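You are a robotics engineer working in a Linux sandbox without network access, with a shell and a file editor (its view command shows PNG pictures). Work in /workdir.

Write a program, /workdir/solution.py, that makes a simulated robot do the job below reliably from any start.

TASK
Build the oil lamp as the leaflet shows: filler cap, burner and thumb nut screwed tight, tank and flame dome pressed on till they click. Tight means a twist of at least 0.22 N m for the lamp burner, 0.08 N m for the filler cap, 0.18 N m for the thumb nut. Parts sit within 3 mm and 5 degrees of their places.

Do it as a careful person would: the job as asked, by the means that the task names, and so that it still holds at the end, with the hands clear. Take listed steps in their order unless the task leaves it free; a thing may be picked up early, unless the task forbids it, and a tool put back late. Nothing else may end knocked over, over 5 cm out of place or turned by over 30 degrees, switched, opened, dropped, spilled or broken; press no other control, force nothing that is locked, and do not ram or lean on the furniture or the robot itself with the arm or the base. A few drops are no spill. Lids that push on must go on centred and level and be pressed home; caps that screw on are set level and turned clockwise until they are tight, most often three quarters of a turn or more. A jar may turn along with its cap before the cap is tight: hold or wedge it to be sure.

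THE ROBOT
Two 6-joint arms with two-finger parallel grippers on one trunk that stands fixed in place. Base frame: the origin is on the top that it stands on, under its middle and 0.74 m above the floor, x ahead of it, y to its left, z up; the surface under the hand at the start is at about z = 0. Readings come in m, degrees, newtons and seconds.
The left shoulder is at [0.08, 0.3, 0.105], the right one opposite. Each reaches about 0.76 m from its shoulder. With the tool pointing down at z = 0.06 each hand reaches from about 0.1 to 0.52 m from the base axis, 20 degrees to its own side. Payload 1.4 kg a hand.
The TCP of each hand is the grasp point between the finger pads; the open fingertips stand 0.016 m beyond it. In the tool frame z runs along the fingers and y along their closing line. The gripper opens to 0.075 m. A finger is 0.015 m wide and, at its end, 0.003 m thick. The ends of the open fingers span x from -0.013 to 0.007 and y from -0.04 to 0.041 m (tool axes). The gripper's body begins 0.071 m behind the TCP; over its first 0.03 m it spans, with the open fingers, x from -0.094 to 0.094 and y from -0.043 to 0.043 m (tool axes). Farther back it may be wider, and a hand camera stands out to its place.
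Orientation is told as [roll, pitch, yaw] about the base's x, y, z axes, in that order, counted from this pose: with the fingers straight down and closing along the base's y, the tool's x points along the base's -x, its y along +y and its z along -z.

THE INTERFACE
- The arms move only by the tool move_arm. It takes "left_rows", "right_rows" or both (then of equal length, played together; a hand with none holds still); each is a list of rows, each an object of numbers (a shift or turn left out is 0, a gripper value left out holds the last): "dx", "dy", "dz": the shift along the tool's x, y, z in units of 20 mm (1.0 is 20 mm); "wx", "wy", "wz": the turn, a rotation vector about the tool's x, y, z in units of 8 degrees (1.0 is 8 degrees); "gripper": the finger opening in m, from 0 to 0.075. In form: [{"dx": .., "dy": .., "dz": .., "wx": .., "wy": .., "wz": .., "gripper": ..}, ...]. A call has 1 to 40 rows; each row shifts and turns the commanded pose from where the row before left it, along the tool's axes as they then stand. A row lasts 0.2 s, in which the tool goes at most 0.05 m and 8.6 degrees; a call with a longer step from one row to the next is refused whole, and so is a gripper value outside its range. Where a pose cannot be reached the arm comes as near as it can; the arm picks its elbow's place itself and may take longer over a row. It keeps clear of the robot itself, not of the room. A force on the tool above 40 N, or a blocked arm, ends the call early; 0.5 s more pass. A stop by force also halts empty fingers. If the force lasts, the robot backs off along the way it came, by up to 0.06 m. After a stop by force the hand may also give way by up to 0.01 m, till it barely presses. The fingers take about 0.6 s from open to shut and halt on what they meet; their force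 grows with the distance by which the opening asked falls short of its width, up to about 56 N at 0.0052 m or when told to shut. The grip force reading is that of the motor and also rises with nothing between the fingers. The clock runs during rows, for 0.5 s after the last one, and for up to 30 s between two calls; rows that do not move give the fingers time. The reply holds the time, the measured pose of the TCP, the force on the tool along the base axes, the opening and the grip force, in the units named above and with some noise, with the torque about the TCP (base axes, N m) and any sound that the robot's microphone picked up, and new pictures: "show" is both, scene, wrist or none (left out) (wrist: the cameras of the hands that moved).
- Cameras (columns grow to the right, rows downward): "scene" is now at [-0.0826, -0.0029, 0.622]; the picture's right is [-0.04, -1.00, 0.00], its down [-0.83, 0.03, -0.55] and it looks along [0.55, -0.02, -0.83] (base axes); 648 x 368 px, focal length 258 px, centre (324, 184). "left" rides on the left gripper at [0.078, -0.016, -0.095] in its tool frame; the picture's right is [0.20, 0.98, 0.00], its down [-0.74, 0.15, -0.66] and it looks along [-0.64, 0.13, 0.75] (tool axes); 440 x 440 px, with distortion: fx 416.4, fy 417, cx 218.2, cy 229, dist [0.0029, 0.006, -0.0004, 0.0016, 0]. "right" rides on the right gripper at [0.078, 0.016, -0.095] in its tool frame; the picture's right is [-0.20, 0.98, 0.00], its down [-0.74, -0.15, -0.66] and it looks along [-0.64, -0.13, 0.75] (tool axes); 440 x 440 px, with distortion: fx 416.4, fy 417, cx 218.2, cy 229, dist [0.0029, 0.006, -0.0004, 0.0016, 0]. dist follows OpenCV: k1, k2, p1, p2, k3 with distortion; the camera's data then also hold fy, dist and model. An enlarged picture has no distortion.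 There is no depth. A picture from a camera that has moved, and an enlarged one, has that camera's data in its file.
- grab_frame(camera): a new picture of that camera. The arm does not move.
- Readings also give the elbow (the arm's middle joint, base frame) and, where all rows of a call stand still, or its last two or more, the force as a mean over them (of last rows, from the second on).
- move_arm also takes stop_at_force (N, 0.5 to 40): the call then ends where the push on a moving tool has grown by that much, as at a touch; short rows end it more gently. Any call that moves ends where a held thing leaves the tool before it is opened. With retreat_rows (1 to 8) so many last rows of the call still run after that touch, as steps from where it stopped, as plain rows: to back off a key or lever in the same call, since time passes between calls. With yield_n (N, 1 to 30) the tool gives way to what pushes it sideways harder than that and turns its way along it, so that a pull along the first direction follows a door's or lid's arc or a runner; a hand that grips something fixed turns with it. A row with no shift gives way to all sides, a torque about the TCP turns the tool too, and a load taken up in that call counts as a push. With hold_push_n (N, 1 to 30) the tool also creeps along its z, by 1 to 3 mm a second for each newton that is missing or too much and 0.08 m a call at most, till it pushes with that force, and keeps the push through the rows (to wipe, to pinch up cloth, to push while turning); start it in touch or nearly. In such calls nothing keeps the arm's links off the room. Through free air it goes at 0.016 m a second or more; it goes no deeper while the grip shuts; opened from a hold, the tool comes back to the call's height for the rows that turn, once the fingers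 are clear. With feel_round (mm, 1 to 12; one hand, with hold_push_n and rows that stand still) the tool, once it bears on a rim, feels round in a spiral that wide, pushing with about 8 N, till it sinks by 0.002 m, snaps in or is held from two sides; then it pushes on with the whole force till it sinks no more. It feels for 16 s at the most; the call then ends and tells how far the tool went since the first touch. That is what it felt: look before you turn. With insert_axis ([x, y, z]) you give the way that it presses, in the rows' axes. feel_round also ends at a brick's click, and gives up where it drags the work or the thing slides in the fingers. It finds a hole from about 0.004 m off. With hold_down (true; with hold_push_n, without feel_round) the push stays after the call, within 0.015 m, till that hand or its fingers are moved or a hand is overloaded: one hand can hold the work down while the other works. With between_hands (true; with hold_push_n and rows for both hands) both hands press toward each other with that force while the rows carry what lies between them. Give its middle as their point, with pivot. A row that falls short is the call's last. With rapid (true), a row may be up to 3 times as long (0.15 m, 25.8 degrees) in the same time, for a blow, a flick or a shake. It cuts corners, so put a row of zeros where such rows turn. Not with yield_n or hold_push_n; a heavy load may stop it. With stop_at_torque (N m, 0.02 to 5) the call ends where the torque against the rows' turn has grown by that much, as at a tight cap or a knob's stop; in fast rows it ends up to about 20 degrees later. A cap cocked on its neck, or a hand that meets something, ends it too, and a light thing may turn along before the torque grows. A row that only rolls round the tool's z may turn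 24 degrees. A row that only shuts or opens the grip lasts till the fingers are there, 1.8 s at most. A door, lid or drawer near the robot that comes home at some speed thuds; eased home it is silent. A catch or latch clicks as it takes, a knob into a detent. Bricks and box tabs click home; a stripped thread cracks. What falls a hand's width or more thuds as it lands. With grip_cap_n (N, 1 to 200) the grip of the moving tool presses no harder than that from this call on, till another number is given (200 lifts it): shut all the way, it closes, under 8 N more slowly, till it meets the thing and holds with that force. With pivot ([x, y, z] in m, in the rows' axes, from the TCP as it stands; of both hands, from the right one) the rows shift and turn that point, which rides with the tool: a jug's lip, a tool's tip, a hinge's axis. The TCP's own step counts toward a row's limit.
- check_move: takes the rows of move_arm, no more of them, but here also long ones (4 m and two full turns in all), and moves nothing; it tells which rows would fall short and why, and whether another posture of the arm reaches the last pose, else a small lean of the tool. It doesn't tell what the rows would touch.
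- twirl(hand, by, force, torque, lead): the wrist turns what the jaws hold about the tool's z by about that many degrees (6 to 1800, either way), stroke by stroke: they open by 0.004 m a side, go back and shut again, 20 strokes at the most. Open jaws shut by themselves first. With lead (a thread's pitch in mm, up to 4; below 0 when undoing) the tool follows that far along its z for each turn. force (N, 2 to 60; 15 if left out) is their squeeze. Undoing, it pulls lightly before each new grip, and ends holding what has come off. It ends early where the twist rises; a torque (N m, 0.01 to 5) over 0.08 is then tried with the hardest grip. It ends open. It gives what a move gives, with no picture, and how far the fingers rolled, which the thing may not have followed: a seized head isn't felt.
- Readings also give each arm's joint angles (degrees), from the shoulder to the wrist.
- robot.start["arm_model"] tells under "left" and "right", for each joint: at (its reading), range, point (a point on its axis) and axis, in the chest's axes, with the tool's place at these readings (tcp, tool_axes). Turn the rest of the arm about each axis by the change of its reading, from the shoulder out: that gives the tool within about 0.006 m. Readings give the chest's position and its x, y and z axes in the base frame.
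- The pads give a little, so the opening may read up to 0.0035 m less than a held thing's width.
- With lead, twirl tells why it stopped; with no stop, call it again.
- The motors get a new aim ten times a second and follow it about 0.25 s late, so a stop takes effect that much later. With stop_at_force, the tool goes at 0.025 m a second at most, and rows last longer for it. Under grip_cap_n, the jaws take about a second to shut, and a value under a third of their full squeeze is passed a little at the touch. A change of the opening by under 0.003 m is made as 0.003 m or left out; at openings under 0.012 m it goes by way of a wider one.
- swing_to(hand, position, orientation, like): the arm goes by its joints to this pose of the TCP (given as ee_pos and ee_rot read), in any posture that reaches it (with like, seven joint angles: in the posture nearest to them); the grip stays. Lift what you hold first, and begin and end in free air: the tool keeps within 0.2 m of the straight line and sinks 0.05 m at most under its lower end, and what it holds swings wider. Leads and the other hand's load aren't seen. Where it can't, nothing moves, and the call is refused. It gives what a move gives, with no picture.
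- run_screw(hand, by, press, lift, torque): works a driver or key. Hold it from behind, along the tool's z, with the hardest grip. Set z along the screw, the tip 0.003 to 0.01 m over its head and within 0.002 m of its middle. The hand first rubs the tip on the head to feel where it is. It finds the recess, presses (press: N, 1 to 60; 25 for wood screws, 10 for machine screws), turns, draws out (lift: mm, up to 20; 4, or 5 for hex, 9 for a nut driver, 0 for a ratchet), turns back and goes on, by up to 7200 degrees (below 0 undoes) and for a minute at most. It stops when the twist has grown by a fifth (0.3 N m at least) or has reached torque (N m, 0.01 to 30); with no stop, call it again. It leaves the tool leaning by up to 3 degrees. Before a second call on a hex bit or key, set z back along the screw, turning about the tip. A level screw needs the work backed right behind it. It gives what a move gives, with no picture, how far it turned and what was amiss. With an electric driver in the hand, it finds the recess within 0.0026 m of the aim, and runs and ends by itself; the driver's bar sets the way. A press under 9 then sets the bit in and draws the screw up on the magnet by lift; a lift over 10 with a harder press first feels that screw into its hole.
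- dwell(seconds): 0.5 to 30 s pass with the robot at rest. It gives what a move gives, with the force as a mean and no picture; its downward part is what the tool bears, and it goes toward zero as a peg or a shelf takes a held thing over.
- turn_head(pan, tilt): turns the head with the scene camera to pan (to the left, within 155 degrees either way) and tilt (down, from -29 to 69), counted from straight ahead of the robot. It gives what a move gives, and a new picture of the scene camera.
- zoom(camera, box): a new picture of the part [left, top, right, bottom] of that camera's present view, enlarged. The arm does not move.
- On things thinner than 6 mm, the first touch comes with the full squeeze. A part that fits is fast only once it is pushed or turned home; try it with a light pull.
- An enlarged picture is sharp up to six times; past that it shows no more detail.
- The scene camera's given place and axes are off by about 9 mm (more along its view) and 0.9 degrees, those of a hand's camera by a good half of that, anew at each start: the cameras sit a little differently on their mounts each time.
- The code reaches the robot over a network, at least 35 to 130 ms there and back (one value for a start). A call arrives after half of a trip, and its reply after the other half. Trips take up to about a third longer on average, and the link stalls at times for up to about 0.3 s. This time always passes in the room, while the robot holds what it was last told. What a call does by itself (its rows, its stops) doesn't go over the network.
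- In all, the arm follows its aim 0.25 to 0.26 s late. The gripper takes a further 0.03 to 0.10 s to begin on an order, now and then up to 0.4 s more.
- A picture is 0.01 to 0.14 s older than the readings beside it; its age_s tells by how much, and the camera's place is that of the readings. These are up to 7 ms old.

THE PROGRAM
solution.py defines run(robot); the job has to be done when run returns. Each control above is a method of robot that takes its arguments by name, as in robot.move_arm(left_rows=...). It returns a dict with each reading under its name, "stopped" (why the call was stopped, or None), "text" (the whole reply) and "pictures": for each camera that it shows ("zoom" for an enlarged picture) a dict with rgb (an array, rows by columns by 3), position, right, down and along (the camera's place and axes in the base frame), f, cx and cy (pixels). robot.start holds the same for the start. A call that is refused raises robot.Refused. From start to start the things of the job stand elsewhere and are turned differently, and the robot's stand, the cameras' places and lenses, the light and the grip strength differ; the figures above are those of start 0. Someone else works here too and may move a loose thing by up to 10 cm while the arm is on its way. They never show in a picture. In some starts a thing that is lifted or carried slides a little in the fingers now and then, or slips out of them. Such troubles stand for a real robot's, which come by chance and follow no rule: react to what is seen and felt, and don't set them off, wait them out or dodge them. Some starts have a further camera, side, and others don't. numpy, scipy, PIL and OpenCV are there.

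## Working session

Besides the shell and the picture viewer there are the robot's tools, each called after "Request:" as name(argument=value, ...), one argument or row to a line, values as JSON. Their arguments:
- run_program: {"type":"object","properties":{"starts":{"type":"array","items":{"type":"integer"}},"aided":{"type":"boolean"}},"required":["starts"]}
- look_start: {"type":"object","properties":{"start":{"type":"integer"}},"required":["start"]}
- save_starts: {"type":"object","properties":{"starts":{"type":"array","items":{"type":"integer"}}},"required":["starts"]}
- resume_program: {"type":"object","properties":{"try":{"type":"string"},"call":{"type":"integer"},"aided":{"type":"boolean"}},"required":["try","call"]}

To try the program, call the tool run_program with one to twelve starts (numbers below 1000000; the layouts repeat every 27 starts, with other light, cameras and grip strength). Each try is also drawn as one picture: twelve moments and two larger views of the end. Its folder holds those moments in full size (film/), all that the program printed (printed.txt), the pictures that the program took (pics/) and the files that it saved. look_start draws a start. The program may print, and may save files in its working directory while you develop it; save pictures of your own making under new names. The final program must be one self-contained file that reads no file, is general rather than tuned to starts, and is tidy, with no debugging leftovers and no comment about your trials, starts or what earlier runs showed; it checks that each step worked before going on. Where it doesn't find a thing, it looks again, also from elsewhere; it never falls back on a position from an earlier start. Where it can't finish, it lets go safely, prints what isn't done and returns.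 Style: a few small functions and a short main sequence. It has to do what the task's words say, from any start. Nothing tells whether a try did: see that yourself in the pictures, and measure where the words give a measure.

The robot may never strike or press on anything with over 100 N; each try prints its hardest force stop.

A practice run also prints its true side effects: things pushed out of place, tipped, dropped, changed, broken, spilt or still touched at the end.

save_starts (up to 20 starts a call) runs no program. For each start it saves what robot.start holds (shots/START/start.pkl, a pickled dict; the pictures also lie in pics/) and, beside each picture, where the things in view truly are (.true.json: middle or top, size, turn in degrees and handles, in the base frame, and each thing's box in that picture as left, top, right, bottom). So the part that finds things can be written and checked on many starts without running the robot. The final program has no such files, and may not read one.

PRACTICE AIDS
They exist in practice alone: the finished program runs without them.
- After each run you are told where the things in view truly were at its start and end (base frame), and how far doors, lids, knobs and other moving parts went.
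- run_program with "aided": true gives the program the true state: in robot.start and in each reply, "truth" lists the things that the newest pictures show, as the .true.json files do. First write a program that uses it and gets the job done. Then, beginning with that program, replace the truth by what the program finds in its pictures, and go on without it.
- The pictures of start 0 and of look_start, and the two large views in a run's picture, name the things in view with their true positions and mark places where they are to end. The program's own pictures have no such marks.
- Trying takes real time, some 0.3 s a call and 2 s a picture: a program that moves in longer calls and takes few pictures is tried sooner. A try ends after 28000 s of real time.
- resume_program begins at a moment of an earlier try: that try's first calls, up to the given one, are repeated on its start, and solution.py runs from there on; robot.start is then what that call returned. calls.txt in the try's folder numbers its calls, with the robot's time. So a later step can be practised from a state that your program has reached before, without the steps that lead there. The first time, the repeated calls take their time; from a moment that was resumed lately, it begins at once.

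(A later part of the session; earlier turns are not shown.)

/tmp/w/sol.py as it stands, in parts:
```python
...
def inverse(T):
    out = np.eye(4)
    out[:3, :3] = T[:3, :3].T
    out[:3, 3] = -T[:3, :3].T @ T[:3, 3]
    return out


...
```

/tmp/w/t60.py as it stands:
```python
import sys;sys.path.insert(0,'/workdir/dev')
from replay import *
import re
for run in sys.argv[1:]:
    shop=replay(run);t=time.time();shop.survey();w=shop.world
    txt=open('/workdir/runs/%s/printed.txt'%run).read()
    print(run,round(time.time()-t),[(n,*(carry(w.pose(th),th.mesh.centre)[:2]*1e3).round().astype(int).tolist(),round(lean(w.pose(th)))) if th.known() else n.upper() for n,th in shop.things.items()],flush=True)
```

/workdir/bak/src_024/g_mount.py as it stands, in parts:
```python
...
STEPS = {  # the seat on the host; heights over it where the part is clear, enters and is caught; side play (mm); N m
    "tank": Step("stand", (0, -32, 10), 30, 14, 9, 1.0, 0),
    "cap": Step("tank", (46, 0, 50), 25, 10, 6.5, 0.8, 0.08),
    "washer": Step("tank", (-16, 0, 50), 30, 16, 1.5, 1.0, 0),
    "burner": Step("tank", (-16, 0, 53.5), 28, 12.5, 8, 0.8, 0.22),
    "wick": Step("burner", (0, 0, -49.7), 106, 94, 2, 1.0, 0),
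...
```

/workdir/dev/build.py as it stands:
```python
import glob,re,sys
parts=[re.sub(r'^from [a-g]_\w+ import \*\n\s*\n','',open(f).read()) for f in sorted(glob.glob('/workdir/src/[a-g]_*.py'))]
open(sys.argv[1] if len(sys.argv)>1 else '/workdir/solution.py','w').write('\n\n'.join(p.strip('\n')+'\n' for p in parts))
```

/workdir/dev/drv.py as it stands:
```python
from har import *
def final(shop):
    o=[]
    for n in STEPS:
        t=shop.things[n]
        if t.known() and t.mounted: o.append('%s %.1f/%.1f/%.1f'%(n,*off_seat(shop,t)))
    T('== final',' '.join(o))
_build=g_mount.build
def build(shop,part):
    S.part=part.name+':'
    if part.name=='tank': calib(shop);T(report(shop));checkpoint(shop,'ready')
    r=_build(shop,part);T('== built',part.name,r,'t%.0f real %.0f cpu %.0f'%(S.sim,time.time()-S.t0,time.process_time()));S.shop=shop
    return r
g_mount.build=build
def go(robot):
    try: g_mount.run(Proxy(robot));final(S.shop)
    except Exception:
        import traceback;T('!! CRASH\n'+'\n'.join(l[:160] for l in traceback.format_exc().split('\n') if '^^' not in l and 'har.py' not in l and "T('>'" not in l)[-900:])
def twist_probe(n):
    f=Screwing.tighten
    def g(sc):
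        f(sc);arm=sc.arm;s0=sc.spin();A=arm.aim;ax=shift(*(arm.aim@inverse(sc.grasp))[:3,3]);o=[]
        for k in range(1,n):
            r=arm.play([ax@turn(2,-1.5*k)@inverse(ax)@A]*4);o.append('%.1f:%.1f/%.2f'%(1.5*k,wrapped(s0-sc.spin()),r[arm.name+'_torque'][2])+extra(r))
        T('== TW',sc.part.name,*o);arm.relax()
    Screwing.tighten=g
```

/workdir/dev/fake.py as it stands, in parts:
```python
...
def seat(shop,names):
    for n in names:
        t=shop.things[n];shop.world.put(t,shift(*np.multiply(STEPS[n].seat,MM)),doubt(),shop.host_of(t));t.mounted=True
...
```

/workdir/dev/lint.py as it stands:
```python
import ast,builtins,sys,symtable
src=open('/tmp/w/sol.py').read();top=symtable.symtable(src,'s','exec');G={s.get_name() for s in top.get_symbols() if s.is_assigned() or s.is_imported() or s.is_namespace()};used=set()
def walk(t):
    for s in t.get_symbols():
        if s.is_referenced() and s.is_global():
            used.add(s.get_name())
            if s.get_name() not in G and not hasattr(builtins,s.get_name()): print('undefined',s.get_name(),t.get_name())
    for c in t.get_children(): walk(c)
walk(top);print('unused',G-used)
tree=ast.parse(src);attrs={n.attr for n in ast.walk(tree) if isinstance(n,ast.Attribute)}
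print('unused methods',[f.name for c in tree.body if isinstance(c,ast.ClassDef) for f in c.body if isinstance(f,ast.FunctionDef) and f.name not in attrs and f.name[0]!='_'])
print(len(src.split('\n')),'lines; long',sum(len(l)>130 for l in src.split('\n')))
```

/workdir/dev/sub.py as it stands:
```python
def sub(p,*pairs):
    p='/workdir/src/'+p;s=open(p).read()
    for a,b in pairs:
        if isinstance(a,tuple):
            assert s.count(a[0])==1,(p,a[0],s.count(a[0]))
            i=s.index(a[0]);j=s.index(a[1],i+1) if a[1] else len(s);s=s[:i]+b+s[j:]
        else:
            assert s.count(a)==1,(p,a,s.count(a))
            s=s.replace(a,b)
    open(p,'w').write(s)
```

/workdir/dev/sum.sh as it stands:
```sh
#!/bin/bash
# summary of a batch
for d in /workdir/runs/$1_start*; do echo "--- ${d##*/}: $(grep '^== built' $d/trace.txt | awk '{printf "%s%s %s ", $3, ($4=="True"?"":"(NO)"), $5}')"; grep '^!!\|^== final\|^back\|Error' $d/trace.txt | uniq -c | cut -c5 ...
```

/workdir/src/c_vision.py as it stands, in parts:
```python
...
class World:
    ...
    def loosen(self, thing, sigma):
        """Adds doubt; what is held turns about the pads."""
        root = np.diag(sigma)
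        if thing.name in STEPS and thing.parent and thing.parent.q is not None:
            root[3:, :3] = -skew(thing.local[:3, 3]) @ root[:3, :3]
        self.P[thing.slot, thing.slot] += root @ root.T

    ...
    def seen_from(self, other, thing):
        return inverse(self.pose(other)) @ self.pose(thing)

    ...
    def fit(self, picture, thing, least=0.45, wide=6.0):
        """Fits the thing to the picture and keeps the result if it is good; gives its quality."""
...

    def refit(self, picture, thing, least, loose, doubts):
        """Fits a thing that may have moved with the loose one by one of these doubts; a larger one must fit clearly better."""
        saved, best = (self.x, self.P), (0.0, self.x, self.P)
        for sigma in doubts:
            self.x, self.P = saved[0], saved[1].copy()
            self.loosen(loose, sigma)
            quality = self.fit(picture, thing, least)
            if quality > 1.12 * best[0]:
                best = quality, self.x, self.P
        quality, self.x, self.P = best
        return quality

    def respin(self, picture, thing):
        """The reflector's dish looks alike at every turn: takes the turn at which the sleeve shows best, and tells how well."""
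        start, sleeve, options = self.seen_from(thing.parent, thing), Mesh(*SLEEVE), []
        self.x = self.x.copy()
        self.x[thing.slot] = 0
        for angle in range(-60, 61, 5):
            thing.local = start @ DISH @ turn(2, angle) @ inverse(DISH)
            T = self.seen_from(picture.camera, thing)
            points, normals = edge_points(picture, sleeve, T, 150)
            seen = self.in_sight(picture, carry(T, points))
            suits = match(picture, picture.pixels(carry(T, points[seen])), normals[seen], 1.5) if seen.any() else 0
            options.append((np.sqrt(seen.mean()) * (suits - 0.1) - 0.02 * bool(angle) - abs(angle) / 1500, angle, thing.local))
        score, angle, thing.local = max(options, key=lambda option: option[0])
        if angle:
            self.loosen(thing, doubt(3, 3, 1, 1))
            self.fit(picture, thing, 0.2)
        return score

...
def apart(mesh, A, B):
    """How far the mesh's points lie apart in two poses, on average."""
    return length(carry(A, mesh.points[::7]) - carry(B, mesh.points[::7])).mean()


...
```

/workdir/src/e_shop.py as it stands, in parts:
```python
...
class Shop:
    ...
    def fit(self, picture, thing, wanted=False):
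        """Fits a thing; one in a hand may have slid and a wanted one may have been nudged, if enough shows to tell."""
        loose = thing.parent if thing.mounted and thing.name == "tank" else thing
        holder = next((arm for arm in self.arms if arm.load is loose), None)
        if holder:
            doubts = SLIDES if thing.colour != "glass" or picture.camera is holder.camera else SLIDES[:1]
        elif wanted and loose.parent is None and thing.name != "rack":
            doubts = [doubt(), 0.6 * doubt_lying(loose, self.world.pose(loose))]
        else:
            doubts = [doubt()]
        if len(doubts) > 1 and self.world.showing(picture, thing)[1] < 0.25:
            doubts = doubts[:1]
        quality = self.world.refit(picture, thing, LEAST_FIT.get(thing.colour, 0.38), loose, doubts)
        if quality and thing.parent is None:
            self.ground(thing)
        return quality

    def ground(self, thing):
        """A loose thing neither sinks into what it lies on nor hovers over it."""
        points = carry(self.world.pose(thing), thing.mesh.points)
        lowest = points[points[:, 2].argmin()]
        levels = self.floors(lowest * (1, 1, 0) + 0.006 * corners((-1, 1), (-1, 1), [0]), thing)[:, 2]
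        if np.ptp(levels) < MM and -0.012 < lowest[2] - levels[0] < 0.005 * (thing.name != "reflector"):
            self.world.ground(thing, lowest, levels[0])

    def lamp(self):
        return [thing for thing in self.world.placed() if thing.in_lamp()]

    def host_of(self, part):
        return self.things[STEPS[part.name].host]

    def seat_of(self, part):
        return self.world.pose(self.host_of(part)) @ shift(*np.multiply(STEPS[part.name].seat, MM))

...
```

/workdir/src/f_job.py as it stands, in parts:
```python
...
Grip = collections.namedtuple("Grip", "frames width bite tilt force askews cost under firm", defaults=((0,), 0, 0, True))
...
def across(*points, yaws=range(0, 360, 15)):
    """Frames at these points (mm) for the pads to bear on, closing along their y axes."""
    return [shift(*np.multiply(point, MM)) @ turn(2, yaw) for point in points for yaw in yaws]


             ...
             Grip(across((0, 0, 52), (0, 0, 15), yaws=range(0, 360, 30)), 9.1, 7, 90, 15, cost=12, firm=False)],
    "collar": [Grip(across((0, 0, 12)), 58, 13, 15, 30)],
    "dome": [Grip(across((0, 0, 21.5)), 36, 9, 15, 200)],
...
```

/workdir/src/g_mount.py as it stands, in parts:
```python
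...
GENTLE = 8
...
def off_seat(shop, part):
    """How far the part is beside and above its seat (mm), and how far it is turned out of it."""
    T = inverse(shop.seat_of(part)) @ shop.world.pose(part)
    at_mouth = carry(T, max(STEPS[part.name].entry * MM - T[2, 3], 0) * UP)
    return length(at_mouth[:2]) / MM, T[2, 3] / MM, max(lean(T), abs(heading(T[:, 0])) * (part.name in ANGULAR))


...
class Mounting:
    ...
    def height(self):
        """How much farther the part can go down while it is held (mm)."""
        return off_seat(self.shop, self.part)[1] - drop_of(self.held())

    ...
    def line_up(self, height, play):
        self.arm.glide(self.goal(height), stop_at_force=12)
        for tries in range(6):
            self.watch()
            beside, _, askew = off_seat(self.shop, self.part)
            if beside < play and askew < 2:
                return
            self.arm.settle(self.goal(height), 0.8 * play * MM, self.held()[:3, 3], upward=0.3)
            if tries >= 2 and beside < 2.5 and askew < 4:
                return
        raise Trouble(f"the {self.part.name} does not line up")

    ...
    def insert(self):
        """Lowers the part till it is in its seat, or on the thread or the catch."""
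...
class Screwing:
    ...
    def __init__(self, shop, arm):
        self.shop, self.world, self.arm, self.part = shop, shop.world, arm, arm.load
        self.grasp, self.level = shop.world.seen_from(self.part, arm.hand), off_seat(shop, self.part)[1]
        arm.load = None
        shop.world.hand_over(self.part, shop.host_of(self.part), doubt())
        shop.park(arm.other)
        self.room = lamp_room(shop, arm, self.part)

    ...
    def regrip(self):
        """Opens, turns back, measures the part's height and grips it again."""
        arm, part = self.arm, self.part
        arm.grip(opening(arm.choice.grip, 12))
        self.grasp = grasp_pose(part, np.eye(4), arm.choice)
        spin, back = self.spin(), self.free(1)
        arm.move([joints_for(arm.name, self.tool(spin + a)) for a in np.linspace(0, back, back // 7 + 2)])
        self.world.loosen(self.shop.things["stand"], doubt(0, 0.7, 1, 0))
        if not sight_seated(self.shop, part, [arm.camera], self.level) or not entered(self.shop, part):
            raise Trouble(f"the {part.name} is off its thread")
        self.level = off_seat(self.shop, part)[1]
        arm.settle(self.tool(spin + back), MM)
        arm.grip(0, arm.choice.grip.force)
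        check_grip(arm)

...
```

```bash
cd /workdir; python3 - <<'EOF'
import sys; sys.path.insert(0,'dev')
from sub import sub
sub('c_vision.py',(("    def refit(self, picture, thing, least, loose, doubts):","    def respin("),
'''    def refit(self, picture, thing, least, loose, doubts, possible):
        """Fits a thing that may have moved with the loose one by one of these doubts: the farther, the better it must fit."""
        saved, best, pose = (self.x, self.P), (0.0, self.x, self.P), self.pose(thing)
        for sigma in doubts:
            self.x, self.P = saved[0], saved[1].copy()
            self.loosen(loose, sigma)
            quality = self.fit(picture, thing, least)
            if quality > (1.1 + 25 * apart(thing.mesh, pose, self.pose(thing))) * best[0] and possible(thing):
                best, pose = (quality, self.x, self.P), self.pose(thing)
        quality, self.x, self.P = best
        return quality

'''))
sub('e_shop.py',("LEAST_FIT.get(thing.colour, 0.38), loose, doubts)","LEAST_FIT.get(thing.colour, 0.38), loose, doubts, self.possible)"),
('''    def ground(self, thing):''','''    def possible(self, thing):
        """No part sinks deeper onto the lamp than its seat."""
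        if thing.name not in STEPS or thing.mounted or self.host_of(thing) not in self.lamp():
            return True
        x, y, z = (inverse(self.seat_of(thing)) @ self.world.pose(thing))[:3, 3]
        return np.hypot(x, y) > 8 * MM or z > -4 * MM

    def ground(self, thing):'''))
sub('g_mount.py',("shop.world.seen_from(self.part, arm.hand), off_seat(shop, self.part)[1]","shop.world.seen_from(self.part, arm.hand), off_seat(shop, self.part)[1]"),
("        self.level = off_seat(self.shop, part)[1]\n","        self.level = max(off_seat(self.shop, part)[1], 0)\n"),
('''            beside, _, askew = off_seat(self.shop, self.part)
            if self.height() < self.step.catch or beside > 4 or askew > 6:
                break
''','''            beside, above, askew = off_seat(self.shop, self.part)
            on_rim = force != GENTLE and above > self.step.entry - 1 and (beside > 1.2 + self.step.play or askew > 4)
            if self.height() < self.step.catch or beside > 4 or askew > 6 or on_rim:
                break
'''))
sub('f_job.py',('Grip(across((0, 0, 12)), 58, 13, 15, 30)','Grip(across((0, 0, 12)), 58, 13, 15, 45)'))
EOF
grep -h -B8 -A6 '< push [0-9.]* 14' runs/0{28,30,31}_start*/trace.txt | grep '< push\|< measure\|^--' | sed 's/ yaw.*//; s/rel //; s/< //; s/  */ /g' | tr '\n' ' ' | sed 's/-- /\n/g' | cut -c1-230
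```

```text
 push 17.9 8 [ 1.9 0.4 10.5] lean 0.5  measure [ 1.8 0.4 10.9] lean 1.1  push 12.9 14 [1.6 0.4 9.4] lean 1.6  measure [ 0.4 0.4 10. ] lean 10.8 
 push 17.4 8 [-0.6 -0.1 11.5] lean 1.1  measure [-0.6 -0.7 11.2] lean 1.4  push 13.2 14 [-0.2 0.2 4.9] lean 1.7  measure [-0.5 -0. 5. ] lean 0.9 
 push 10.9 8 [ 1.5 -0.1 5.9] lean 0.1  measure [ 1. -0.1 6.8] lean 0.9  push 8.8 14 [ 1.6 -0.8 5.6] lean 1.3  measure [ 1.4 -2.1 6.5] lean 4.5  measure [ 1.1 -0.1 4.9] lean 5.3  push 6.9 14 [ 1.1 -0.5 4.2] lean 5.2  measure [ 0.6 
 push 11.0 8 [0.4 0.3 6.7] lean 0.3  measure [-0.3 0.6 6.8] lean 0.5  push 8.8 14 [ 0.8 -0.7 0.5] lean 0.6  measure [0.9 0.4 0.5] lean 0.5 
 push 16.5 8 [ 0.2 1.6 14.8] lean 0.3  measure [ 0.5 1.3 16.3] lean 3.7  push 13.7 14 [0.4 0.9 7.3] lean 3.9  measure [ 0.7 -3.7 5.8] lean 8.0 
 push 14.7 8 [-0.7 0.3 11. ] lean 0.6  measure [ 0.6 0.6 11.2] lean 0.9  push 13.2 14 [-0.3 0.5 9.4] lean 0.9  measure [-0.5 0.7 9.2] lean 1.1 
 push 18.7 8 [ 1.3 0.9 10.7] lean 0.2  measure [ 1.1 -0.2 10.9] lean 4.7  push 12.9 14 [3.2 1.1 6. ] lean 4.5  measure [0.3 0.3 8.4] lean 6.3 
 push 14.3 8 [-0.3 0.2 9.4] lean 0.5  measure [-0.2 0.2 9.7] lean 1.1  push 11.7 14 [0.2 0.2 0.9] lean 1.0  measure [-0. -0.1 1. ] lean 1.4  push 10 36 [-0.8 -1.1 -0.9] lean 2.1 
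 push 21.8 8 [-21. 1.8 18.7] lean 5.9  measure [ 0.8 3.4 15.9] lean 3.4  push 17.9 14 [-15.7 6. 13.3] lean 1.8  measure [-0.1 2.8 14.3] lean 6.5 
 push 14.7 8 [-0. 0.9 9.3] lean 0.8  measure [-0.1 0.6 9.6] lean 0.8  push 11.6 14 [-0.6 -0.3 1.5] lean 1.0  measure [-0.3 0.3 1.3] lean 1.0  push 10 36 [-1.2 -0.2 -0.3] lean 2.0 
 push 15.0 8 [ 0.1 -1.9 9.3] lean 0.7  measure [ 0. -1.7 9.2] lean 0.9  push 11.2 14 [-0. -1.5 9.1] lean 1.7  measure [ 0. -1.6 9.2] lean 1.6  measure [-0.3 -2.3 9.1] lean 2.7  push 11.1 14 [ 0.4 -2.4 9.2] lean 3.1  measure [-0.4 
 push 15.6 8 [-0.5 -1.7 9.6] lean 0.4  measure [-0.9 -1.7 9.6] lean 0.3  push 11.6 14 [-0.8 -1.5 9.4] lean 0.6  measure [-0.8 -1.5 9.4] lean 0.5  measure [-0.6 -0.9 9.1] lean 2.1  push 11.1 14 [-0.1 -0.8 9. ] lean 2.7  measure [-0
 push 14.2 8 [-0.2 -0.5 8.8] lean 0.4  measure [ 0.3 -0.6 8.8] lean 0.2  push 10.8 14 [1.5 0.4 0.6] lean 0.3  measure [0.3 0.3 1. ] lean 0.6  push 10 36 [-0.2 0.7 -1. ] lean 1.1 
 push 65.9 8 [2. 1.2 2.7] lean 1.2  measure [1.1 0.9 2.6] lean 0.6  push 4.6 14 [1.4 1.4 2.3] lean 1.1  measure [1.7 1.6 2. ] lean 0.6 
 push 16.7 8 [-0.9 -0.1 15. ] lean 0.5  measure [-1.4 0.4 15.8] lean 0.7  push 13.3 14 [-1.7 0.7 15. ] lean 0.5  measure [-1.5 0.5 14.8] lean 4.9 
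 push 17.7 8 [ 1. -0.9 11.2] lean 0.2  measure [ 0.8 -1. 11.3] lean 0.4  push 13.3 14 [ 0.4 -0.5 5.2] lean 0.7  measure [ 0. -0.3 5.1] lean 0.2 
 push 11.2 8 [1.4 1.3 5.7] lean 1.1  measure [1.4 0.5 6.8] lean 1.1  push 8.8 14 [1.9 1.1 5.6] lean 1.7  measure [1.7 0.8 5.9] lean 2.0 
 push 15.6 8 [ 0.9 -0.4 9.1] lean 0.8  measure [ 1. -0.1 9.9] lean 0.8  push 11.9 14 [-0.9 0.1 1.4] lean 0.8  measure [-0.5 0.3 1.2] lean 1.2  push 10 36 [-0.8 -0.2 -0.6] lean 1.1 
 push 17.5 8 [-1.1 0.4 11.5] lean 1.2  measure [-1.2 0. 12. ] lean 1.1  push 14.0 14 [-0.2 0.2 7. ] lean 2.1  measure [0.2 0.3 7.1] lean 1.4 
 push 22.2 8 [-0.8 0.7 9. ] lean 0.3  measure [-2.6 -0.1 7.2] lean 1.9  push 9.2 14 [-1. 0.5 -0.7] lean 2.0  measure [0.7 1. 0.9] lean 1.4 
 push 11.6 8 [0.7 0. 7. ] lean 0.6  measure [ 0.4 -0. 6.8] lean 1.9  push 8.8 14 [-1.1 -1.3 1.2] lean 2.0  measure [-0.1 -1. 1.1] lean 1.4 
 push 16.1 8 [-0.5 -0.5 9.7] lean 0.8  measure [-0.1 0.9 10. ] lean 0.8  push 12.0 14 [-2.3 2.2 9.2] lean 1.5  measure [-1.3 0.4 9.8] lean 2.7 
 push 17.4 8 [ 1.7 2. 12.1] lean 0.8  measure [ 1.2 2.1 12.6] lean 1.0  push 14.6 14 [5.9 9.8 7.2] lean 3.4  measure [6.1 9.7 7.4] lean 3.4 
 push 17.1 8 [-1. 0.4 11. ] lean 0.5  measure [-1.7 0.1 11.7] lean 2.5  push 13.7 14 [-0.7 0.1 4.9] lean 2.5  measure [-0.1 0. 5. ] lean 0.3 
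 push 20.4 8 [-4.1 3.8 14.6] lean 1.2  measure [ 1.6 0.2 15.3] lean 0.4  push 17.3 14 [ 0.4 -0.7 1.3] lean 0.6  measure [ 0.3 -1.2 0.9] lean 0.7 
 push 14.7 8 [0.7 0.4 8.9] lean 0.3  measure [0.7 0.2 9.6] lean 0.6  push 11.6 14 [-0.5 1.2 1.2] lean 0.8  measure [-0. -0.2 1.2] lean 1.2  push 10 36 [-0.9 -0.6 -0.5] lean 1.7 
 push 14.4 8 [-0.1 0.4 9.9] lean 0.0  measure [-0.8 1.2 9.4] lean 5.3  push 11.4 14 [-0.8 0.8 2.7] lean 5.6  measure [-0.2 0.6 3.6] lean 4.2 
 push 16.7 8 [-0.9 -0.4 10.3] lean 0.4  measure [-1.1 0.1 11.3] lean 1.0  push 13.3 14 [0.3 0.2 5.6] lean 0.9  measure [-0.1 0.1 5. ] lean 0.4 
 push 14.8 8 [-1. 0.8 9.7] lean 0.7  measure [-0.9 0.7 10. ] lean 0.7  push 12.0 14 [-4.2 1.5 1.6] lean 1.8  measure [-3.6 -2. 4.2] lean 9.5  push 10 36 [-3.7 -2.1 3.2] lean 9.0 
 push 15.8 8 [-0.6 -0.3 14.7] lean 0.8  measure [-0.9 -0.1 15.5] lean 1.0  push 12.0 14 [-0.7 0.1 14.5] lean 1.6  measure [-0.8 -0.1 15.1] lean 2.8 
 push 17.4 8 [ 1.7 -1.4 9.8] lean 0.3  measure [ 0.4 -0.7 10.2] lean 5.5  push 12.2 14 [-0.9 0. 5.3] lean 5.9  measure [-0.1 0.1 5.1] lean 0.5 
 push 10.8 8 [0.8 0.2 6.8] lean 1.1  measure [-0.3 0.6 7. ] lean 5.2  push 9.0 14 [ 1.5 -0.1 3.4] lean 5.2  measure [1. 0.1 3.9] lean 9.4 
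 push 21.7 8 [-15.8 4.5 15.7] lean 3.1  measure [ 3. -0.4 16.7] lean 5.6  push 18.7 14 [ 2.9 -1.1 2. ] lean 5.3  measure [ 1.4 -0.5 1.7] lean 4.9 
```

```bash
cd /workdir; python3 - <<'EOF'
import sys; sys.path.insert(0,'dev')
from sub import sub
sub('g_mount.py',("shop.world.seen_from(self.part, arm.hand), off_seat(shop, self.part)[1]","shop.world.seen_from(self.part, arm.hand), max(off_seat(shop, self.part)[1], 0)"))
EOF
cat > solution.py <<'EOF'
import sys; sys.path.insert(0,'/workdir/dev')
from drv import *
twist_probe(7)
def run(robot):
    go(robot)
EOF
python3 dev/build.py /tmp/w/sol.py && python3 dev/lint.py; cd /tmp/w; OMP_NUM_THREADS=1 python3 t60.py 030_start20; cp -r /workdir/src /workdir/bak/src_032
```

```text
unused {'run'}
unused methods []
2374 lines; long 6
030_start20 20 [('stand', 337, -76, 0), ('tank', 233, 227, 0), ('rack', 394, 264, 0), ('leaflet', 597, -254, 0), ('cap', 288, -437, 0), ('washer', 399, 190, 4), ('burner', 508, 27, 0), ('wick', 393, 259, 0), ('collar', 342, -248, 0), ('dome', 437, -296, 0), ('nut', 347, -430, 0), ('chimney', 151, -215, 0), ('reflector', 391, 359, 45)]
```

Request:
run_program(
  starts=[27,28,29,30,31,40,33,34,35],
)

```text
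start 27: the program ran to its end; ended at 2156 s after 1434 calls; force stops 0; side effects: none; picture: runs/032_start27/film.png
truly, at the start (base frame, m): lamp stand middle [0.389, -0.005, 0.106], turned -11.0 degrees; cork washer middle [0.405, 0.225, 0.02], turned -90.0 degrees; lamp wick middle [0.405, 0.295, 0.06], turned -90.0 degrees; chimney collar middle [0.193, 0.055, 0.01], turned -116.0 degrees; glass chimney middle [0.216, -0.06, 0.08], turned 164.0 degrees; tin reflector middle [0.374, 0.407, 0.023], turned 147.0 degrees; oil tank middle [0.27, 0.184, 0.033], turned 6.0 degrees; lamp burner middle [0.249, -0.242, 0.022], turned -96.0 degrees; flame dome middle [0.455, -0.312, 0.02], turned -34.0 degrees; filler cap middle [0.434, -0.158, 0.008], turned 110.0 degrees; thumb nut middle [0.094, -0.18, 0.007], turned -178.0 degrees; leaflet middle [0.609, -0.151, 0.133], turned -90.0 degrees
truly, at the end (base frame, m): lamp stand middle [0.3, -0.057, 0.106], turned -114.0 degrees; cork washer middle [0.278, -0.028, 0.062], turned -120.0 degrees; lamp wick middle [0.279, -0.03, 0.066], turned -144.0 degrees; chimney collar middle [0.278, -0.031, 0.092], turned -119.0 degrees; glass chimney middle [0.279, -0.031, 0.166], turned -160.0 degrees; tin reflector middle [0.349, -0.061, 0.147], turned -114.0 degrees; oil tank middle [0.272, -0.044, 0.043], turned -114.0 degrees; lamp burner middle [0.278, -0.03, 0.086], turned -29.0 degrees; flame dome middle [0.278, -0.03, 0.108], turned 46.0 degrees; filler cap middle [0.253, -0.086, 0.068], turned -174.0 degrees; thumb nut middle [0.362, -0.067, 0.207], turned -1.0 degrees

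start 28: the program ran to its end; ended at 1902 s after 1051 calls; force stops 0; side effects: none; picture: runs/032_start28/film.png
truly, at the start (base frame, m): lamp stand middle [0.329, 0.144, 0.106], turned -13.0 degrees; cork washer middle [0.405, 0.325, 0.02], turned -90.0 degrees; lamp wick middle [0.405, 0.395, 0.06], turned -90.0 degrees; chimney collar middle [0.145, -0.099, 0.01], turned 32.0 degrees; glass chimney middle [0.427, -0.177, 0.08], turned -145.0 degrees; tin reflector middle [0.406, 0.583, 0.016], turned -36.0 degrees; oil tank middle [0.22, 0.34, 0.033], turned 53.0 degrees; lamp burner middle [0.402, -0.04, 0.022], turned 106.0 degrees; flame dome middle [0.374, -0.284, 0.02], turned 78.0 degrees; filler cap middle [0.317, -0.052, 0.008], turned 79.0 degrees; thumb nut middle [0.234, -0.178, 0.007], turned 35.0 degrees; leaflet middle [0.609, -0.153, 0.133], turned -91.0 degrees
truly, at the end (base frame, m): lamp stand middle [0.259, 0.019, 0.106], turned -113.0 degrees; cork washer middle [0.236, 0.046, 0.062], turned -145.0 degrees; lamp wick middle [0.237, 0.044, 0.066], turned -118.0 degrees; chimney collar middle [0.237, 0.046, 0.092], turned -56.0 degrees; glass chimney middle [0.237, 0.046, 0.166], turned -100.0 degrees; tin reflector middle [0.308, 0.015, 0.147], turned -113.0 degrees; oil tank middle [0.23, 0.031, 0.043], turned -113.0 degrees; lamp burner middle [0.237, 0.045, 0.086], turned 103.0 degrees; flame dome middle [0.236, 0.045, 0.108], turned 158.0 degrees; filler cap middle [0.212, -0.012, 0.068], turned 139.0 degrees; thumb nut middle [0.321, 0.009, 0.207], turned 18.0 degrees

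start 29: the program ran to its end; ended at 1474 s after 953 calls; force stops 0; side effects: none; picture: runs/032_start29/film.png
truly, at the start (base frame, m): lamp stand middle [0.365, -0.037, 0.106], turned -52.0 degrees; cork washer middle [0.269, 0.092, 0.02], turned -45.0 degrees; lamp wick middle [0.219, 0.141, 0.06], turned -45.0 degrees; chimney collar middle [0.354, -0.394, 0.01], turned 175.0 degrees; glass chimney middle [0.581, -0.312, 0.08], turned 38.0 degrees; tin reflector middle [0.036, 0.168, 0.022], turned 68.0 degrees; oil tank middle [0.145, -0.07, 0.033], turned -112.0 degrees; lamp burner middle [0.509, -0.165, 0.022], turned 37.0 degrees; flame dome middle [0.254, -0.14, 0.02], turned -83.0 degrees; filler cap middle [0.248, -0.223, 0.008], turned -128.0 degrees; thumb nut middle [0.545, -0.239, 0.007], turned -78.0 degrees; leaflet middle [0.642, 0.047, 0.133], turned -43.0 degrees
truly, at the end (base frame, m): lamp stand middle [0.289, -0.111, 0.106], turned -111.0 degrees; cork washer middle [0.265, -0.085, 0.062], turned -38.0 degrees; lamp wick middle [0.349, -0.323, 0.005], turned -92.0 degrees; chimney collar middle [0.354, -0.394, 0.01], turned 175.0 degrees; glass chimney middle [0.581, -0.312, 0.08], turned 38.0 degrees; tin reflector middle [0.036, 0.168, 0.022], turned 68.0 degrees; oil tank middle [0.26, -0.099, 0.043], turned -111.0 degrees; lamp burner middle [0.266, -0.085, 0.086], turned 97.0 degrees; flame dome middle [0.383, 0.16, 0.02], turned 30.0 degrees; filler cap middle [0.243, -0.142, 0.068], turned 104.0 degrees; thumb nut middle [0.545, -0.239, 0.007], turned -78.0 degrees

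start 30: the program ran to its end; ended at 2322 s after 1337 calls; force stops 4, the hardest at 40 N; side effects: none; picture: runs/032_start30/film.png
truly, at the start (base frame, m): lamp stand middle [0.357, 0.254, 0.106], turned 114.0 degrees; cork washer middle [0.404, 0.442, 0.016], turned -88.0 degrees; chimney collar middle [0.267, -0.03, 0.01], turned -67.0 degrees; glass chimney middle [0.442, -0.1, 0.08], turned 166.0 degrees; oil tank middle [0.146, 0.455, 0.033], turned 170.0 degrees; lamp burner middle [0.336, 0.101, 0.022], turned 170.0 degrees; flame dome middle [0.304, -0.109, 0.02], turned 120.0 degrees; filler cap middle [0.383, 0.001, 0.008], turned -126.0 degrees; thumb nut middle [0.231, -0.185, 0.007], turned -46.0 degrees; leaflet middle [0.612, 0.079, 0.133], turned -89.0 degrees
truly, at the end (base frame, m): lamp stand middle [0.198, 0.005, 0.106], turned -123.0 degrees; cork washer middle [0.181, 0.035, 0.062], turned -140.0 degrees; chimney collar middle [0.181, 0.034, 0.092], turned 169.0 degrees; glass chimney middle [0.181, 0.033, 0.166], turned -164.0 degrees; tin reflector middle [0.245, -0.007, 0.147], turned -124.0 degrees; oil tank middle [0.172, 0.022, 0.043], turned -124.0 degrees; lamp burner middle [0.181, 0.035, 0.086], turned 134.0 degrees; flame dome middle [0.181, 0.035, 0.108], turned -167.0 degrees; filler cap middle [0.146, -0.016, 0.068], turned -78.0 degrees; thumb nut middle [0.258, -0.015, 0.207], turned 11.0 degrees
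/workdir/src/c_vision.py:379: RuntimeWarning: Mean of empty slice.
  colour = picture.read(likeness, picture.pixels(inside[~mesh.hides(T, inside)] + moves)).mean(1)
  ret = um.true_divide(

start 31: the program ran to its end; ended at 1808 s after 1027 calls; force stops 0; side effects: none; picture: runs/032_start31/film.png
truly, at the start (base frame, m): lamp stand middle [0.396, 0.047, 0.106], turned 74.0 degrees; cork washer middle [0.405, 0.225, 0.02], turned -90.0 degrees; lamp wick middle [0.405, 0.295, 0.06], turned -90.0 degrees; chimney collar middle [0.391, -0.125, 0.01], turned -35.0 degrees; glass chimney middle [0.274, -0.416, 0.08], turned -50.0 degrees; tin reflector middle [0.471, 0.29, 0.016], turned 153.0 degrees; oil tank middle [0.198, 0.207, 0.033], turned 8.0 degrees; lamp burner middle [0.262, -0.198, 0.022], turned 63.0 degrees; flame dome middle [0.435, -0.292, 0.02], turned -20.0 degrees; filler cap middle [0.317, -0.127, 0.008], turned 173.0 degrees; thumb nut middle [0.2, -0.107, 0.007], turned 82.0 degrees; leaflet middle [0.625, -0.097, 0.133], turned -87.0 degrees
truly, at the end (base frame, m): lamp stand middle [0.259, 0.037, 0.106], turned -122.0 degrees; cork washer middle [0.24, 0.067, 0.062], turned 77.0 degrees; lamp wick middle [0.239, 0.067, 0.066], turned 175.0 degrees; chimney collar middle [0.241, 0.066, 0.092], turned -34.0 degrees; glass chimney middle [0.241, 0.066, 0.166], turned -9.0 degrees; tin reflector middle [0.306, 0.026, 0.147], turned -122.0 degrees; oil tank middle [0.232, 0.053, 0.043], turned -122.0 degrees; lamp burner middle [0.241, 0.067, 0.086], turned 124.0 degrees; flame dome middle [0.241, 0.067, 0.108], turned 99.0 degrees; filler cap middle [0.208, 0.015, 0.068], turned -151.0 degrees; thumb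 nut middle [0.319, 0.019, 0.207], turned 92.0 degrees

start 40: the program ran to its end; ended at 1669 s after 976 calls; force stops 0; side effects: none; picture: runs/032_start40/film.png
truly, at the start (base frame, m): lamp stand middle [0.394, -0.045, 0.106], turned -120.0 degrees; cork washer middle [0.405, 0.125, 0.02], turned -90.0 degrees; lamp wick middle [0.405, 0.195, 0.06], turned -90.0 degrees; chimney collar middle [0.278, -0.23, 0.01], turned 132.0 degrees; glass chimney middle [0.374, -0.38, 0.08], turned -128.0 degrees; tin reflector middle [0.245, 0.267, 0.016], turned -39.0 degrees; oil tank middle [0.152, 0.044, 0.033], turned 130.0 degrees; lamp burner middle [0.481, -0.327, 0.022], turned -48.0 degrees; flame dome middle [0.392, -0.229, 0.02], turned -85.0 degrees; filler cap middle [0.474, -0.23, 0.008], turned 14.0 degrees; thumb nut middle [0.204, -0.059, 0.007], turned -167.0 degrees; leaflet middle [0.658, -0.222, 0.133], turned -94.0 degrees
truly, at the end (base frame, m): lamp stand middle [0.265, -0.017, 0.106], turned -119.0 degrees; cork washer middle [0.245, 0.012, 0.062], turned -140.0 degrees; lamp wick middle [0.247, 0.011, 0.066], turned 172.0 degrees; chimney collar middle [0.245, 0.012, 0.092], turned 138.0 degrees; glass chimney middle [0.245, 0.014, 0.166], turned -103.0 degrees; tin reflector middle [0.314, -0.025, 0.147], turned -119.0 degrees; oil tank middle [0.238, -0.002, 0.043], turned -118.0 degrees; lamp burner middle [0.246, 0.012, 0.086], turned 20.0 degrees; flame dome middle [0.246, 0.012, 0.108], turned -20.0 degrees; filler cap middle [0.216, -0.042, 0.068], turned 82.0 degrees; thumb nut middle [0.327, -0.032, 0.207], turned -136.0 degrees

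start 33: the program ran to its end; ended at 1703 s after 1012 calls; force stops 0; side effects: none; picture: runs/032_start33/film.png
truly, at the start (base frame, m): lamp stand middle [0.182, 0.107, 0.106], turned -86.0 degrees; cork washer middle [0.405, 0.325, 0.02], turned -90.0 degrees; lamp wick middle [0.405, 0.395, 0.06], turned -90.0 degrees; chimney collar middle [0.347, 0.017, 0.01], turned -15.0 degrees; glass chimney middle [0.438, -0.222, 0.08], turned 28.0 degrees; tin reflector middle [0.524, 0.393, 0.016], turned -160.0 degrees; oil tank middle [0.503, 0.204, 0.033], turned -168.0 degrees; lamp burner middle [0.327, 0.223, 0.022], turned 27.0 degrees; flame dome middle [0.198, -0.127, 0.02], turned 7.0 degrees; filler cap middle [0.309, -0.243, 0.008], turned 117.0 degrees; thumb nut middle [0.164, -0.223, 0.007], turned -83.0 degrees; leaflet middle [0.634, -0.122, 0.133], turned -93.0 degrees
truly, at the end (base frame, m): lamp stand middle [0.252, 0.026, 0.106], turned -114.0 degrees; cork washer middle [0.23, 0.054, 0.062], turned -121.0 degrees; lamp wick middle [0.23, 0.052, 0.066], turned -119.0 degrees; chimney collar middle [0.23, 0.054, 0.092], turned 167.0 degrees; glass chimney middle [0.231, 0.055, 0.166], turned 80.0 degrees; tin reflector middle [0.301, 0.022, 0.147], turned -114.0 degrees; oil tank middle [0.223, 0.039, 0.043], turned -114.0 degrees; lamp burner middle [0.23, 0.053, 0.086], turned 7.0 degrees; flame dome middle [0.23, 0.053, 0.108], turned 11.0 degrees; filler cap middle [0.205, -0.003, 0.068], turned 84.0 degrees; thumb nut middle [0.314, 0.016, 0.207], turned -22.0 degrees

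start 34: the program ran to its end; ended at 1894 s after 1150 calls; force stops 0; side effects: none; picture: runs/032_start34/film.png
truly, at the start (base frame, m): lamp stand middle [0.366, 0.074, 0.106], turned 170.0 degrees; cork washer middle [0.355, 0.275, 0.02], turned -90.0 degrees; lamp wick middle [0.355, 0.345, 0.06], turned -90.0 degrees; chimney collar middle [0.215, 0.218, 0.01], turned -74.0 degrees; glass chimney middle [0.099, -0.121, 0.08], turned -25.0 degrees; tin reflector middle [0.268, 0.476, 0.016], turned -54.0 degrees; oil tank middle [0.486, 0.259, 0.033], turned 169.0 degrees; lamp burner middle [0.343, -0.069, 0.022], turned -53.0 degrees; flame dome middle [0.423, -0.163, 0.02], turned 17.0 degrees; filler cap middle [0.381, -0.217, 0.008], turned 90.0 degrees; thumb nut middle [0.114, -0.227, 0.007], turned -85.0 degrees; leaflet middle [0.603, -0.075, 0.133], turned -88.0 degrees
truly, at the end (base frame, m): lamp stand middle [0.245, 0.019, 0.106], turned -121.0 degrees; cork washer middle [0.226, 0.049, 0.062], turned -125.0 degrees; lamp wick middle [0.227, 0.048, 0.066], turned -121.0 degrees; chimney collar middle [0.227, 0.049, 0.092], turned -119.0 degrees; glass chimney middle [0.227, 0.052, 0.166], turned 2.0 degrees; tin reflector middle [0.293, 0.009, 0.147], turned -121.0 degrees; oil tank middle [0.218, 0.035, 0.043], turned -121.0 degrees; lamp burner middle [0.226, 0.049, 0.086], turned 19.0 degrees; flame dome middle [0.226, 0.049, 0.108], turned 80.0 degrees; filler cap middle [0.194, -0.004, 0.068], turned 99.0 degrees; thumb nut middle [0.306, 0.002, 0.207], turned -83.0 degrees

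start 35: the program ran to its end; ended at 1925 s after 1185 calls; force stops 0; side effects: none; picture: runs/032_start35/film.png
truly, at the start (base frame, m): lamp stand middle [0.178, 0.035, 0.106], turned 122.0 degrees; cork washer middle [0.406, 0.238, 0.016], turned -93.0 degrees; lamp wick middle [0.405, 0.295, 0.06], turned -90.0 degrees; chimney collar middle [0.226, -0.341, 0.01], turned -90.0 degrees; glass chimney middle [0.429, -0.244, 0.08], turned 27.0 degrees; tin reflector middle [0.416, 0.441, 0.016], turned 118.0 degrees; oil tank middle [0.441, 0.1, 0.033], turned -5.0 degrees; lamp burner middle [0.191, -0.425, 0.022], turned 18.0 degrees; flame dome middle [0.318, -0.138, 0.02], turned 118.0 degrees; filler cap middle [0.244, -0.136, 0.008], turned -32.0 degrees; thumb nut middle [0.411, 0.005, 0.007], turned -159.0 degrees; leaflet middle [0.644, -0.204, 0.133], turned -84.0 degrees
truly, at the end (base frame, m): lamp stand middle [0.213, 0.018, 0.106], turned -126.0 degrees; cork washer middle [0.197, 0.05, 0.062], turned -161.0 degrees; lamp wick middle [0.199, 0.048, 0.066], turned -151.0 degrees; chimney collar middle [0.197, 0.049, 0.092], turned -81.0 degrees; glass chimney middle [0.197, 0.05, 0.166], turned 35.0 degrees; tin reflector middle [0.26, 0.004, 0.147], turned -126.0 degrees; oil tank middle [0.188, 0.036, 0.043], turned -126.0 degrees; lamp burner middle [0.197, 0.049, 0.086], turned 57.0 degrees; flame dome middle [0.197, 0.049, 0.108], turned -148.0 degrees; filler cap middle [0.161, -0.002, 0.068], turned -93.0 degrees; thumb nut middle [0.272, -0.005, 0.207], turned 161.0 degrees
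```

```bash
cd /workdir; bash dev/sum.sh 032 | grep -v 'final\|is built'; grep -h '== TW' runs/032_start*/trace.txt | sort | cut -c7-150
```

```text
--- 032_start27: tank t282 cap t458 washer t522 burner t763 wick t845 collar t925 dome t1001 reflector t1182 nut t1961 chimney t2135 
  1 !! nut: the right arm was stopped: out of reach
  1 !! nut: the nut does not get tight
--- 032_start28: tank t364 cap t557 washer t708 burner t956 wick t1050 collar t1173 dome t1276 reflector t1387 nut t1799 chimney t1877 
  1 !! washer: the left arm was stopped: stopped in row 34 (left hand): the held thing left the tool; the commanded pose is now the measured one
--- 032_start29: tank t480 cap t650 washer t732 burner t958 wick(NO) t1444 
  1 !! tank: the tank is not where it was
  1 !! tank: the dome is not where it was
  1 !! wick: the right arm was stopped: stopped in row 6 (right hand): the force on the tool changed by as much as was asked; the commanded pose now lies on the row's line, as far along as the too
  2 !! wick: no free way for the left arm
 19 !! wick: no way to move the wick
  1 !! wick: no free way for the right arm
  1 !! wick: not done: wick, collar, dome, reflector, nut, chimney
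--- 032_start30: tank t735 cap t926 washer t1055 burner t1306 wick t1379 collar t1459 dome t1529 reflector t1869 nut t2220 chimney t2298 
  2 !! tank: the stand did not slide all the way
  2 !! tank: the stand is not where it was
  1 !! tank: the stand did not slide all the way
  1 !! tank: the stand is not where it was
  1 !! washer: the left hand has no proper grip
  1 !! reflector: a pose is out of reach
--- 032_start31: tank t259 cap t466 washer t546 burner t814 wick t932 collar t1038 dome t1146 reflector t1263 nut t1670 chimney t1786 
--- 032_start33: tank t371 cap t537 washer t610 burner t826 wick t930 collar t1007 dome t1100 reflector t1206 nut t1599 chimney t1677 
--- 032_start34: tank t421 cap t606 washer t674 burner t928 wick t1008 collar t1092 dome t1199 reflector t1314 nut t1792 chimney t1868 
  1 !! tank: the stand did not slide all the way
  1 !! nut: the right arm was stopped: out of reach
--- 032_start35: tank t225 cap t408 washer t478 burner t910 wick t1016 collar t1110 dome t1187 reflector t1447 nut t1812 chimney t1899 
  1 !! reflector: the left arm was stopped: stopped in row 6 (left hand): the held thing left the tool; the commanded pose is now the measured one
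--- 032_start40: tank t355 cap t536 washer t601 burner t842 wick t921 collar t1020 dome t1090 reflector t1192 nut t1572 chimney t1647 
burner 1.5:0.1/0.00 3.0:0.2/0.35 4.5:1.2/0.41 6.0:2.4/0.49 7.5:3.4/0.55 9.0:4.8/0.58
burner 1.5:0.1/0.01 3.0:0.3/0.23 4.5:0.8/0.43 6.0:2.0/0.52 7.5:3.2/0.57 9.0:4.3/0.65
burner 1.5:0.1/0.08 3.0:0.3/0.36 4.5:0.8/0.50 6.0:2.0/0.53 7.5:3.3/0.59 9.0:4.4/0.60
burner 1.5:0.1/0.09 3.0:0.2/0.39 4.5:0.5/0.54 6.0:1.9/0.55 7.5:3.0/0.63 9.0:4.3/0.68
burner 1.5:0.1/0.10 3.0:0.2/0.36 4.5:0.8/0.53 6.0:2.1/0.60 7.5:3.0/0.69 9.0:4.4/0.69
burner 1.5:0.1/0.11 3.0:0.3/0.33 4.5:0.9/0.52 6.0:1.9/0.54 7.5:3.0/0.57 9.0:4.4/0.63
burner 1.5:0.2/-0.04 3.0:0.4/0.13 4.5:0.6/0.33 6.0:1.8/0.37 7.5:3.3/0.37 9.0:5.2/0.26
burner 1.5:0.2/0.05 3.0:0.3/0.28 4.5:0.5/0.46 6.0:1.3/0.55 7.5:2.4/0.59 9.0:3.6/0.68
burner 1.5:0.2/0.08 3.0:0.3/0.26 4.5:0.6/0.49 6.0:1.9/0.56 7.5:2.8/0.59 9.0:4.0/0.72
cap 1.5:0.1/0.02 3.0:0.9/0.12 4.5:1.8/0.26 6.0:3.3/0.29 7.5:4.5/0.34 9.0:5.6/0.38
cap 1.5:0.1/0.10 3.0:0.7/0.28 4.5:1.7/0.36 6.0:3.7/0.27 7.5:5.1/0.29 9.0:6.6/0.23
cap 1.5:0.2/0.02 3.0:0.4/0.23 4.5:1.4/0.34 6.0:2.4/0.37 7.5:3.9/0.36 9.0:5.6/0.36
cap 1.5:0.2/0.05 3.0:0.7/0.24 4.5:1.7/0.35 6.0:2.8/0.35 7.5:5.0/0.32 9.0:6.4/0.26
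cap 1.5:0.2/0.06 3.0:0.7/0.16 4.5:1.4/0.34 6.0:2.8/0.41 7.5:4.4/0.32 9.0:5.8/0.34
cap 1.5:0.2/0.08 3.0:0.6/0.16 4.5:1.3/0.30 6.0:2.8/0.39 7.5:4.5/0.30 9.0:6.2/0.28
cap 1.5:0.2/0.10 3.0:0.9/0.16 4.5:1.5/0.39 6.0:2.7/0.38 7.5:4.1/0.46 9.0:5.2/0.41
cap 1.5:0.3/0.07 3.0:0.9/0.25 4.5:1.9/0.31 6.0:3.2/0.31 7.5:5.1/0.27 9.0:6.3/0.31
cap 1.5:0.3/0.26 3.0:0.7/0.24 4.5:1.6/0.36 6.0:3.0/0.44 7.5:4.8/0.32 9.0:6.5/0.36
nut 1.5:-0.0/0.05 3.0:0.3/0.27 4.5:1.3/0.28 6.0:2.7/0.28 7.5:3.9/0.33 9.0:5.4/0.41
nut 1.5:-0.0/0.06 3.0:0.5/0.18 4.5:1.4/0.21 6.0:3.2/0.30 7.5:4.7/0.25 9.0:6.2/0.24
nut 1.5:-0.0/0.10 3.0:0.6/0.24 4.5:1.6/0.29 6.0:3.0/0.29 7.5:4.9/0.31 9.0:6.5/0.24
nut 1.5:-0.0/0.10 3.0:0.6/0.24 4.5:1.9/0.29 6.0:3.6/0.23 7.5:5.0/0.23 9.0:6.6/0.24
nut 1.5:-0.1/0.06 3.0:0.3/0.16 4.5:1.3/0.25 6.0:2.8/0.30 7.5:4.1/0.30 9.0:6.2/0.27
nut 1.5:0.1/0.05 3.0:0.2/0.18 4.5:1.1/0.34 6.0:2.3/0.38 7.5:3.6/0.35 9.0:5.6/0.30
nut 1.5:0.1/0.15 3.0:1.2/0.31 4.5:2.1/0.33 6.0:3.6/0.39 7.5:5.0/0.30 9.0:6.8/0.25
nut 1.5:0.2/0.18 3.0:0.9/0.26 4.5:2.1/0.26 6.0:3.4/0.34 7.5:4.8/0.33 9.0:6.1/0.35
```

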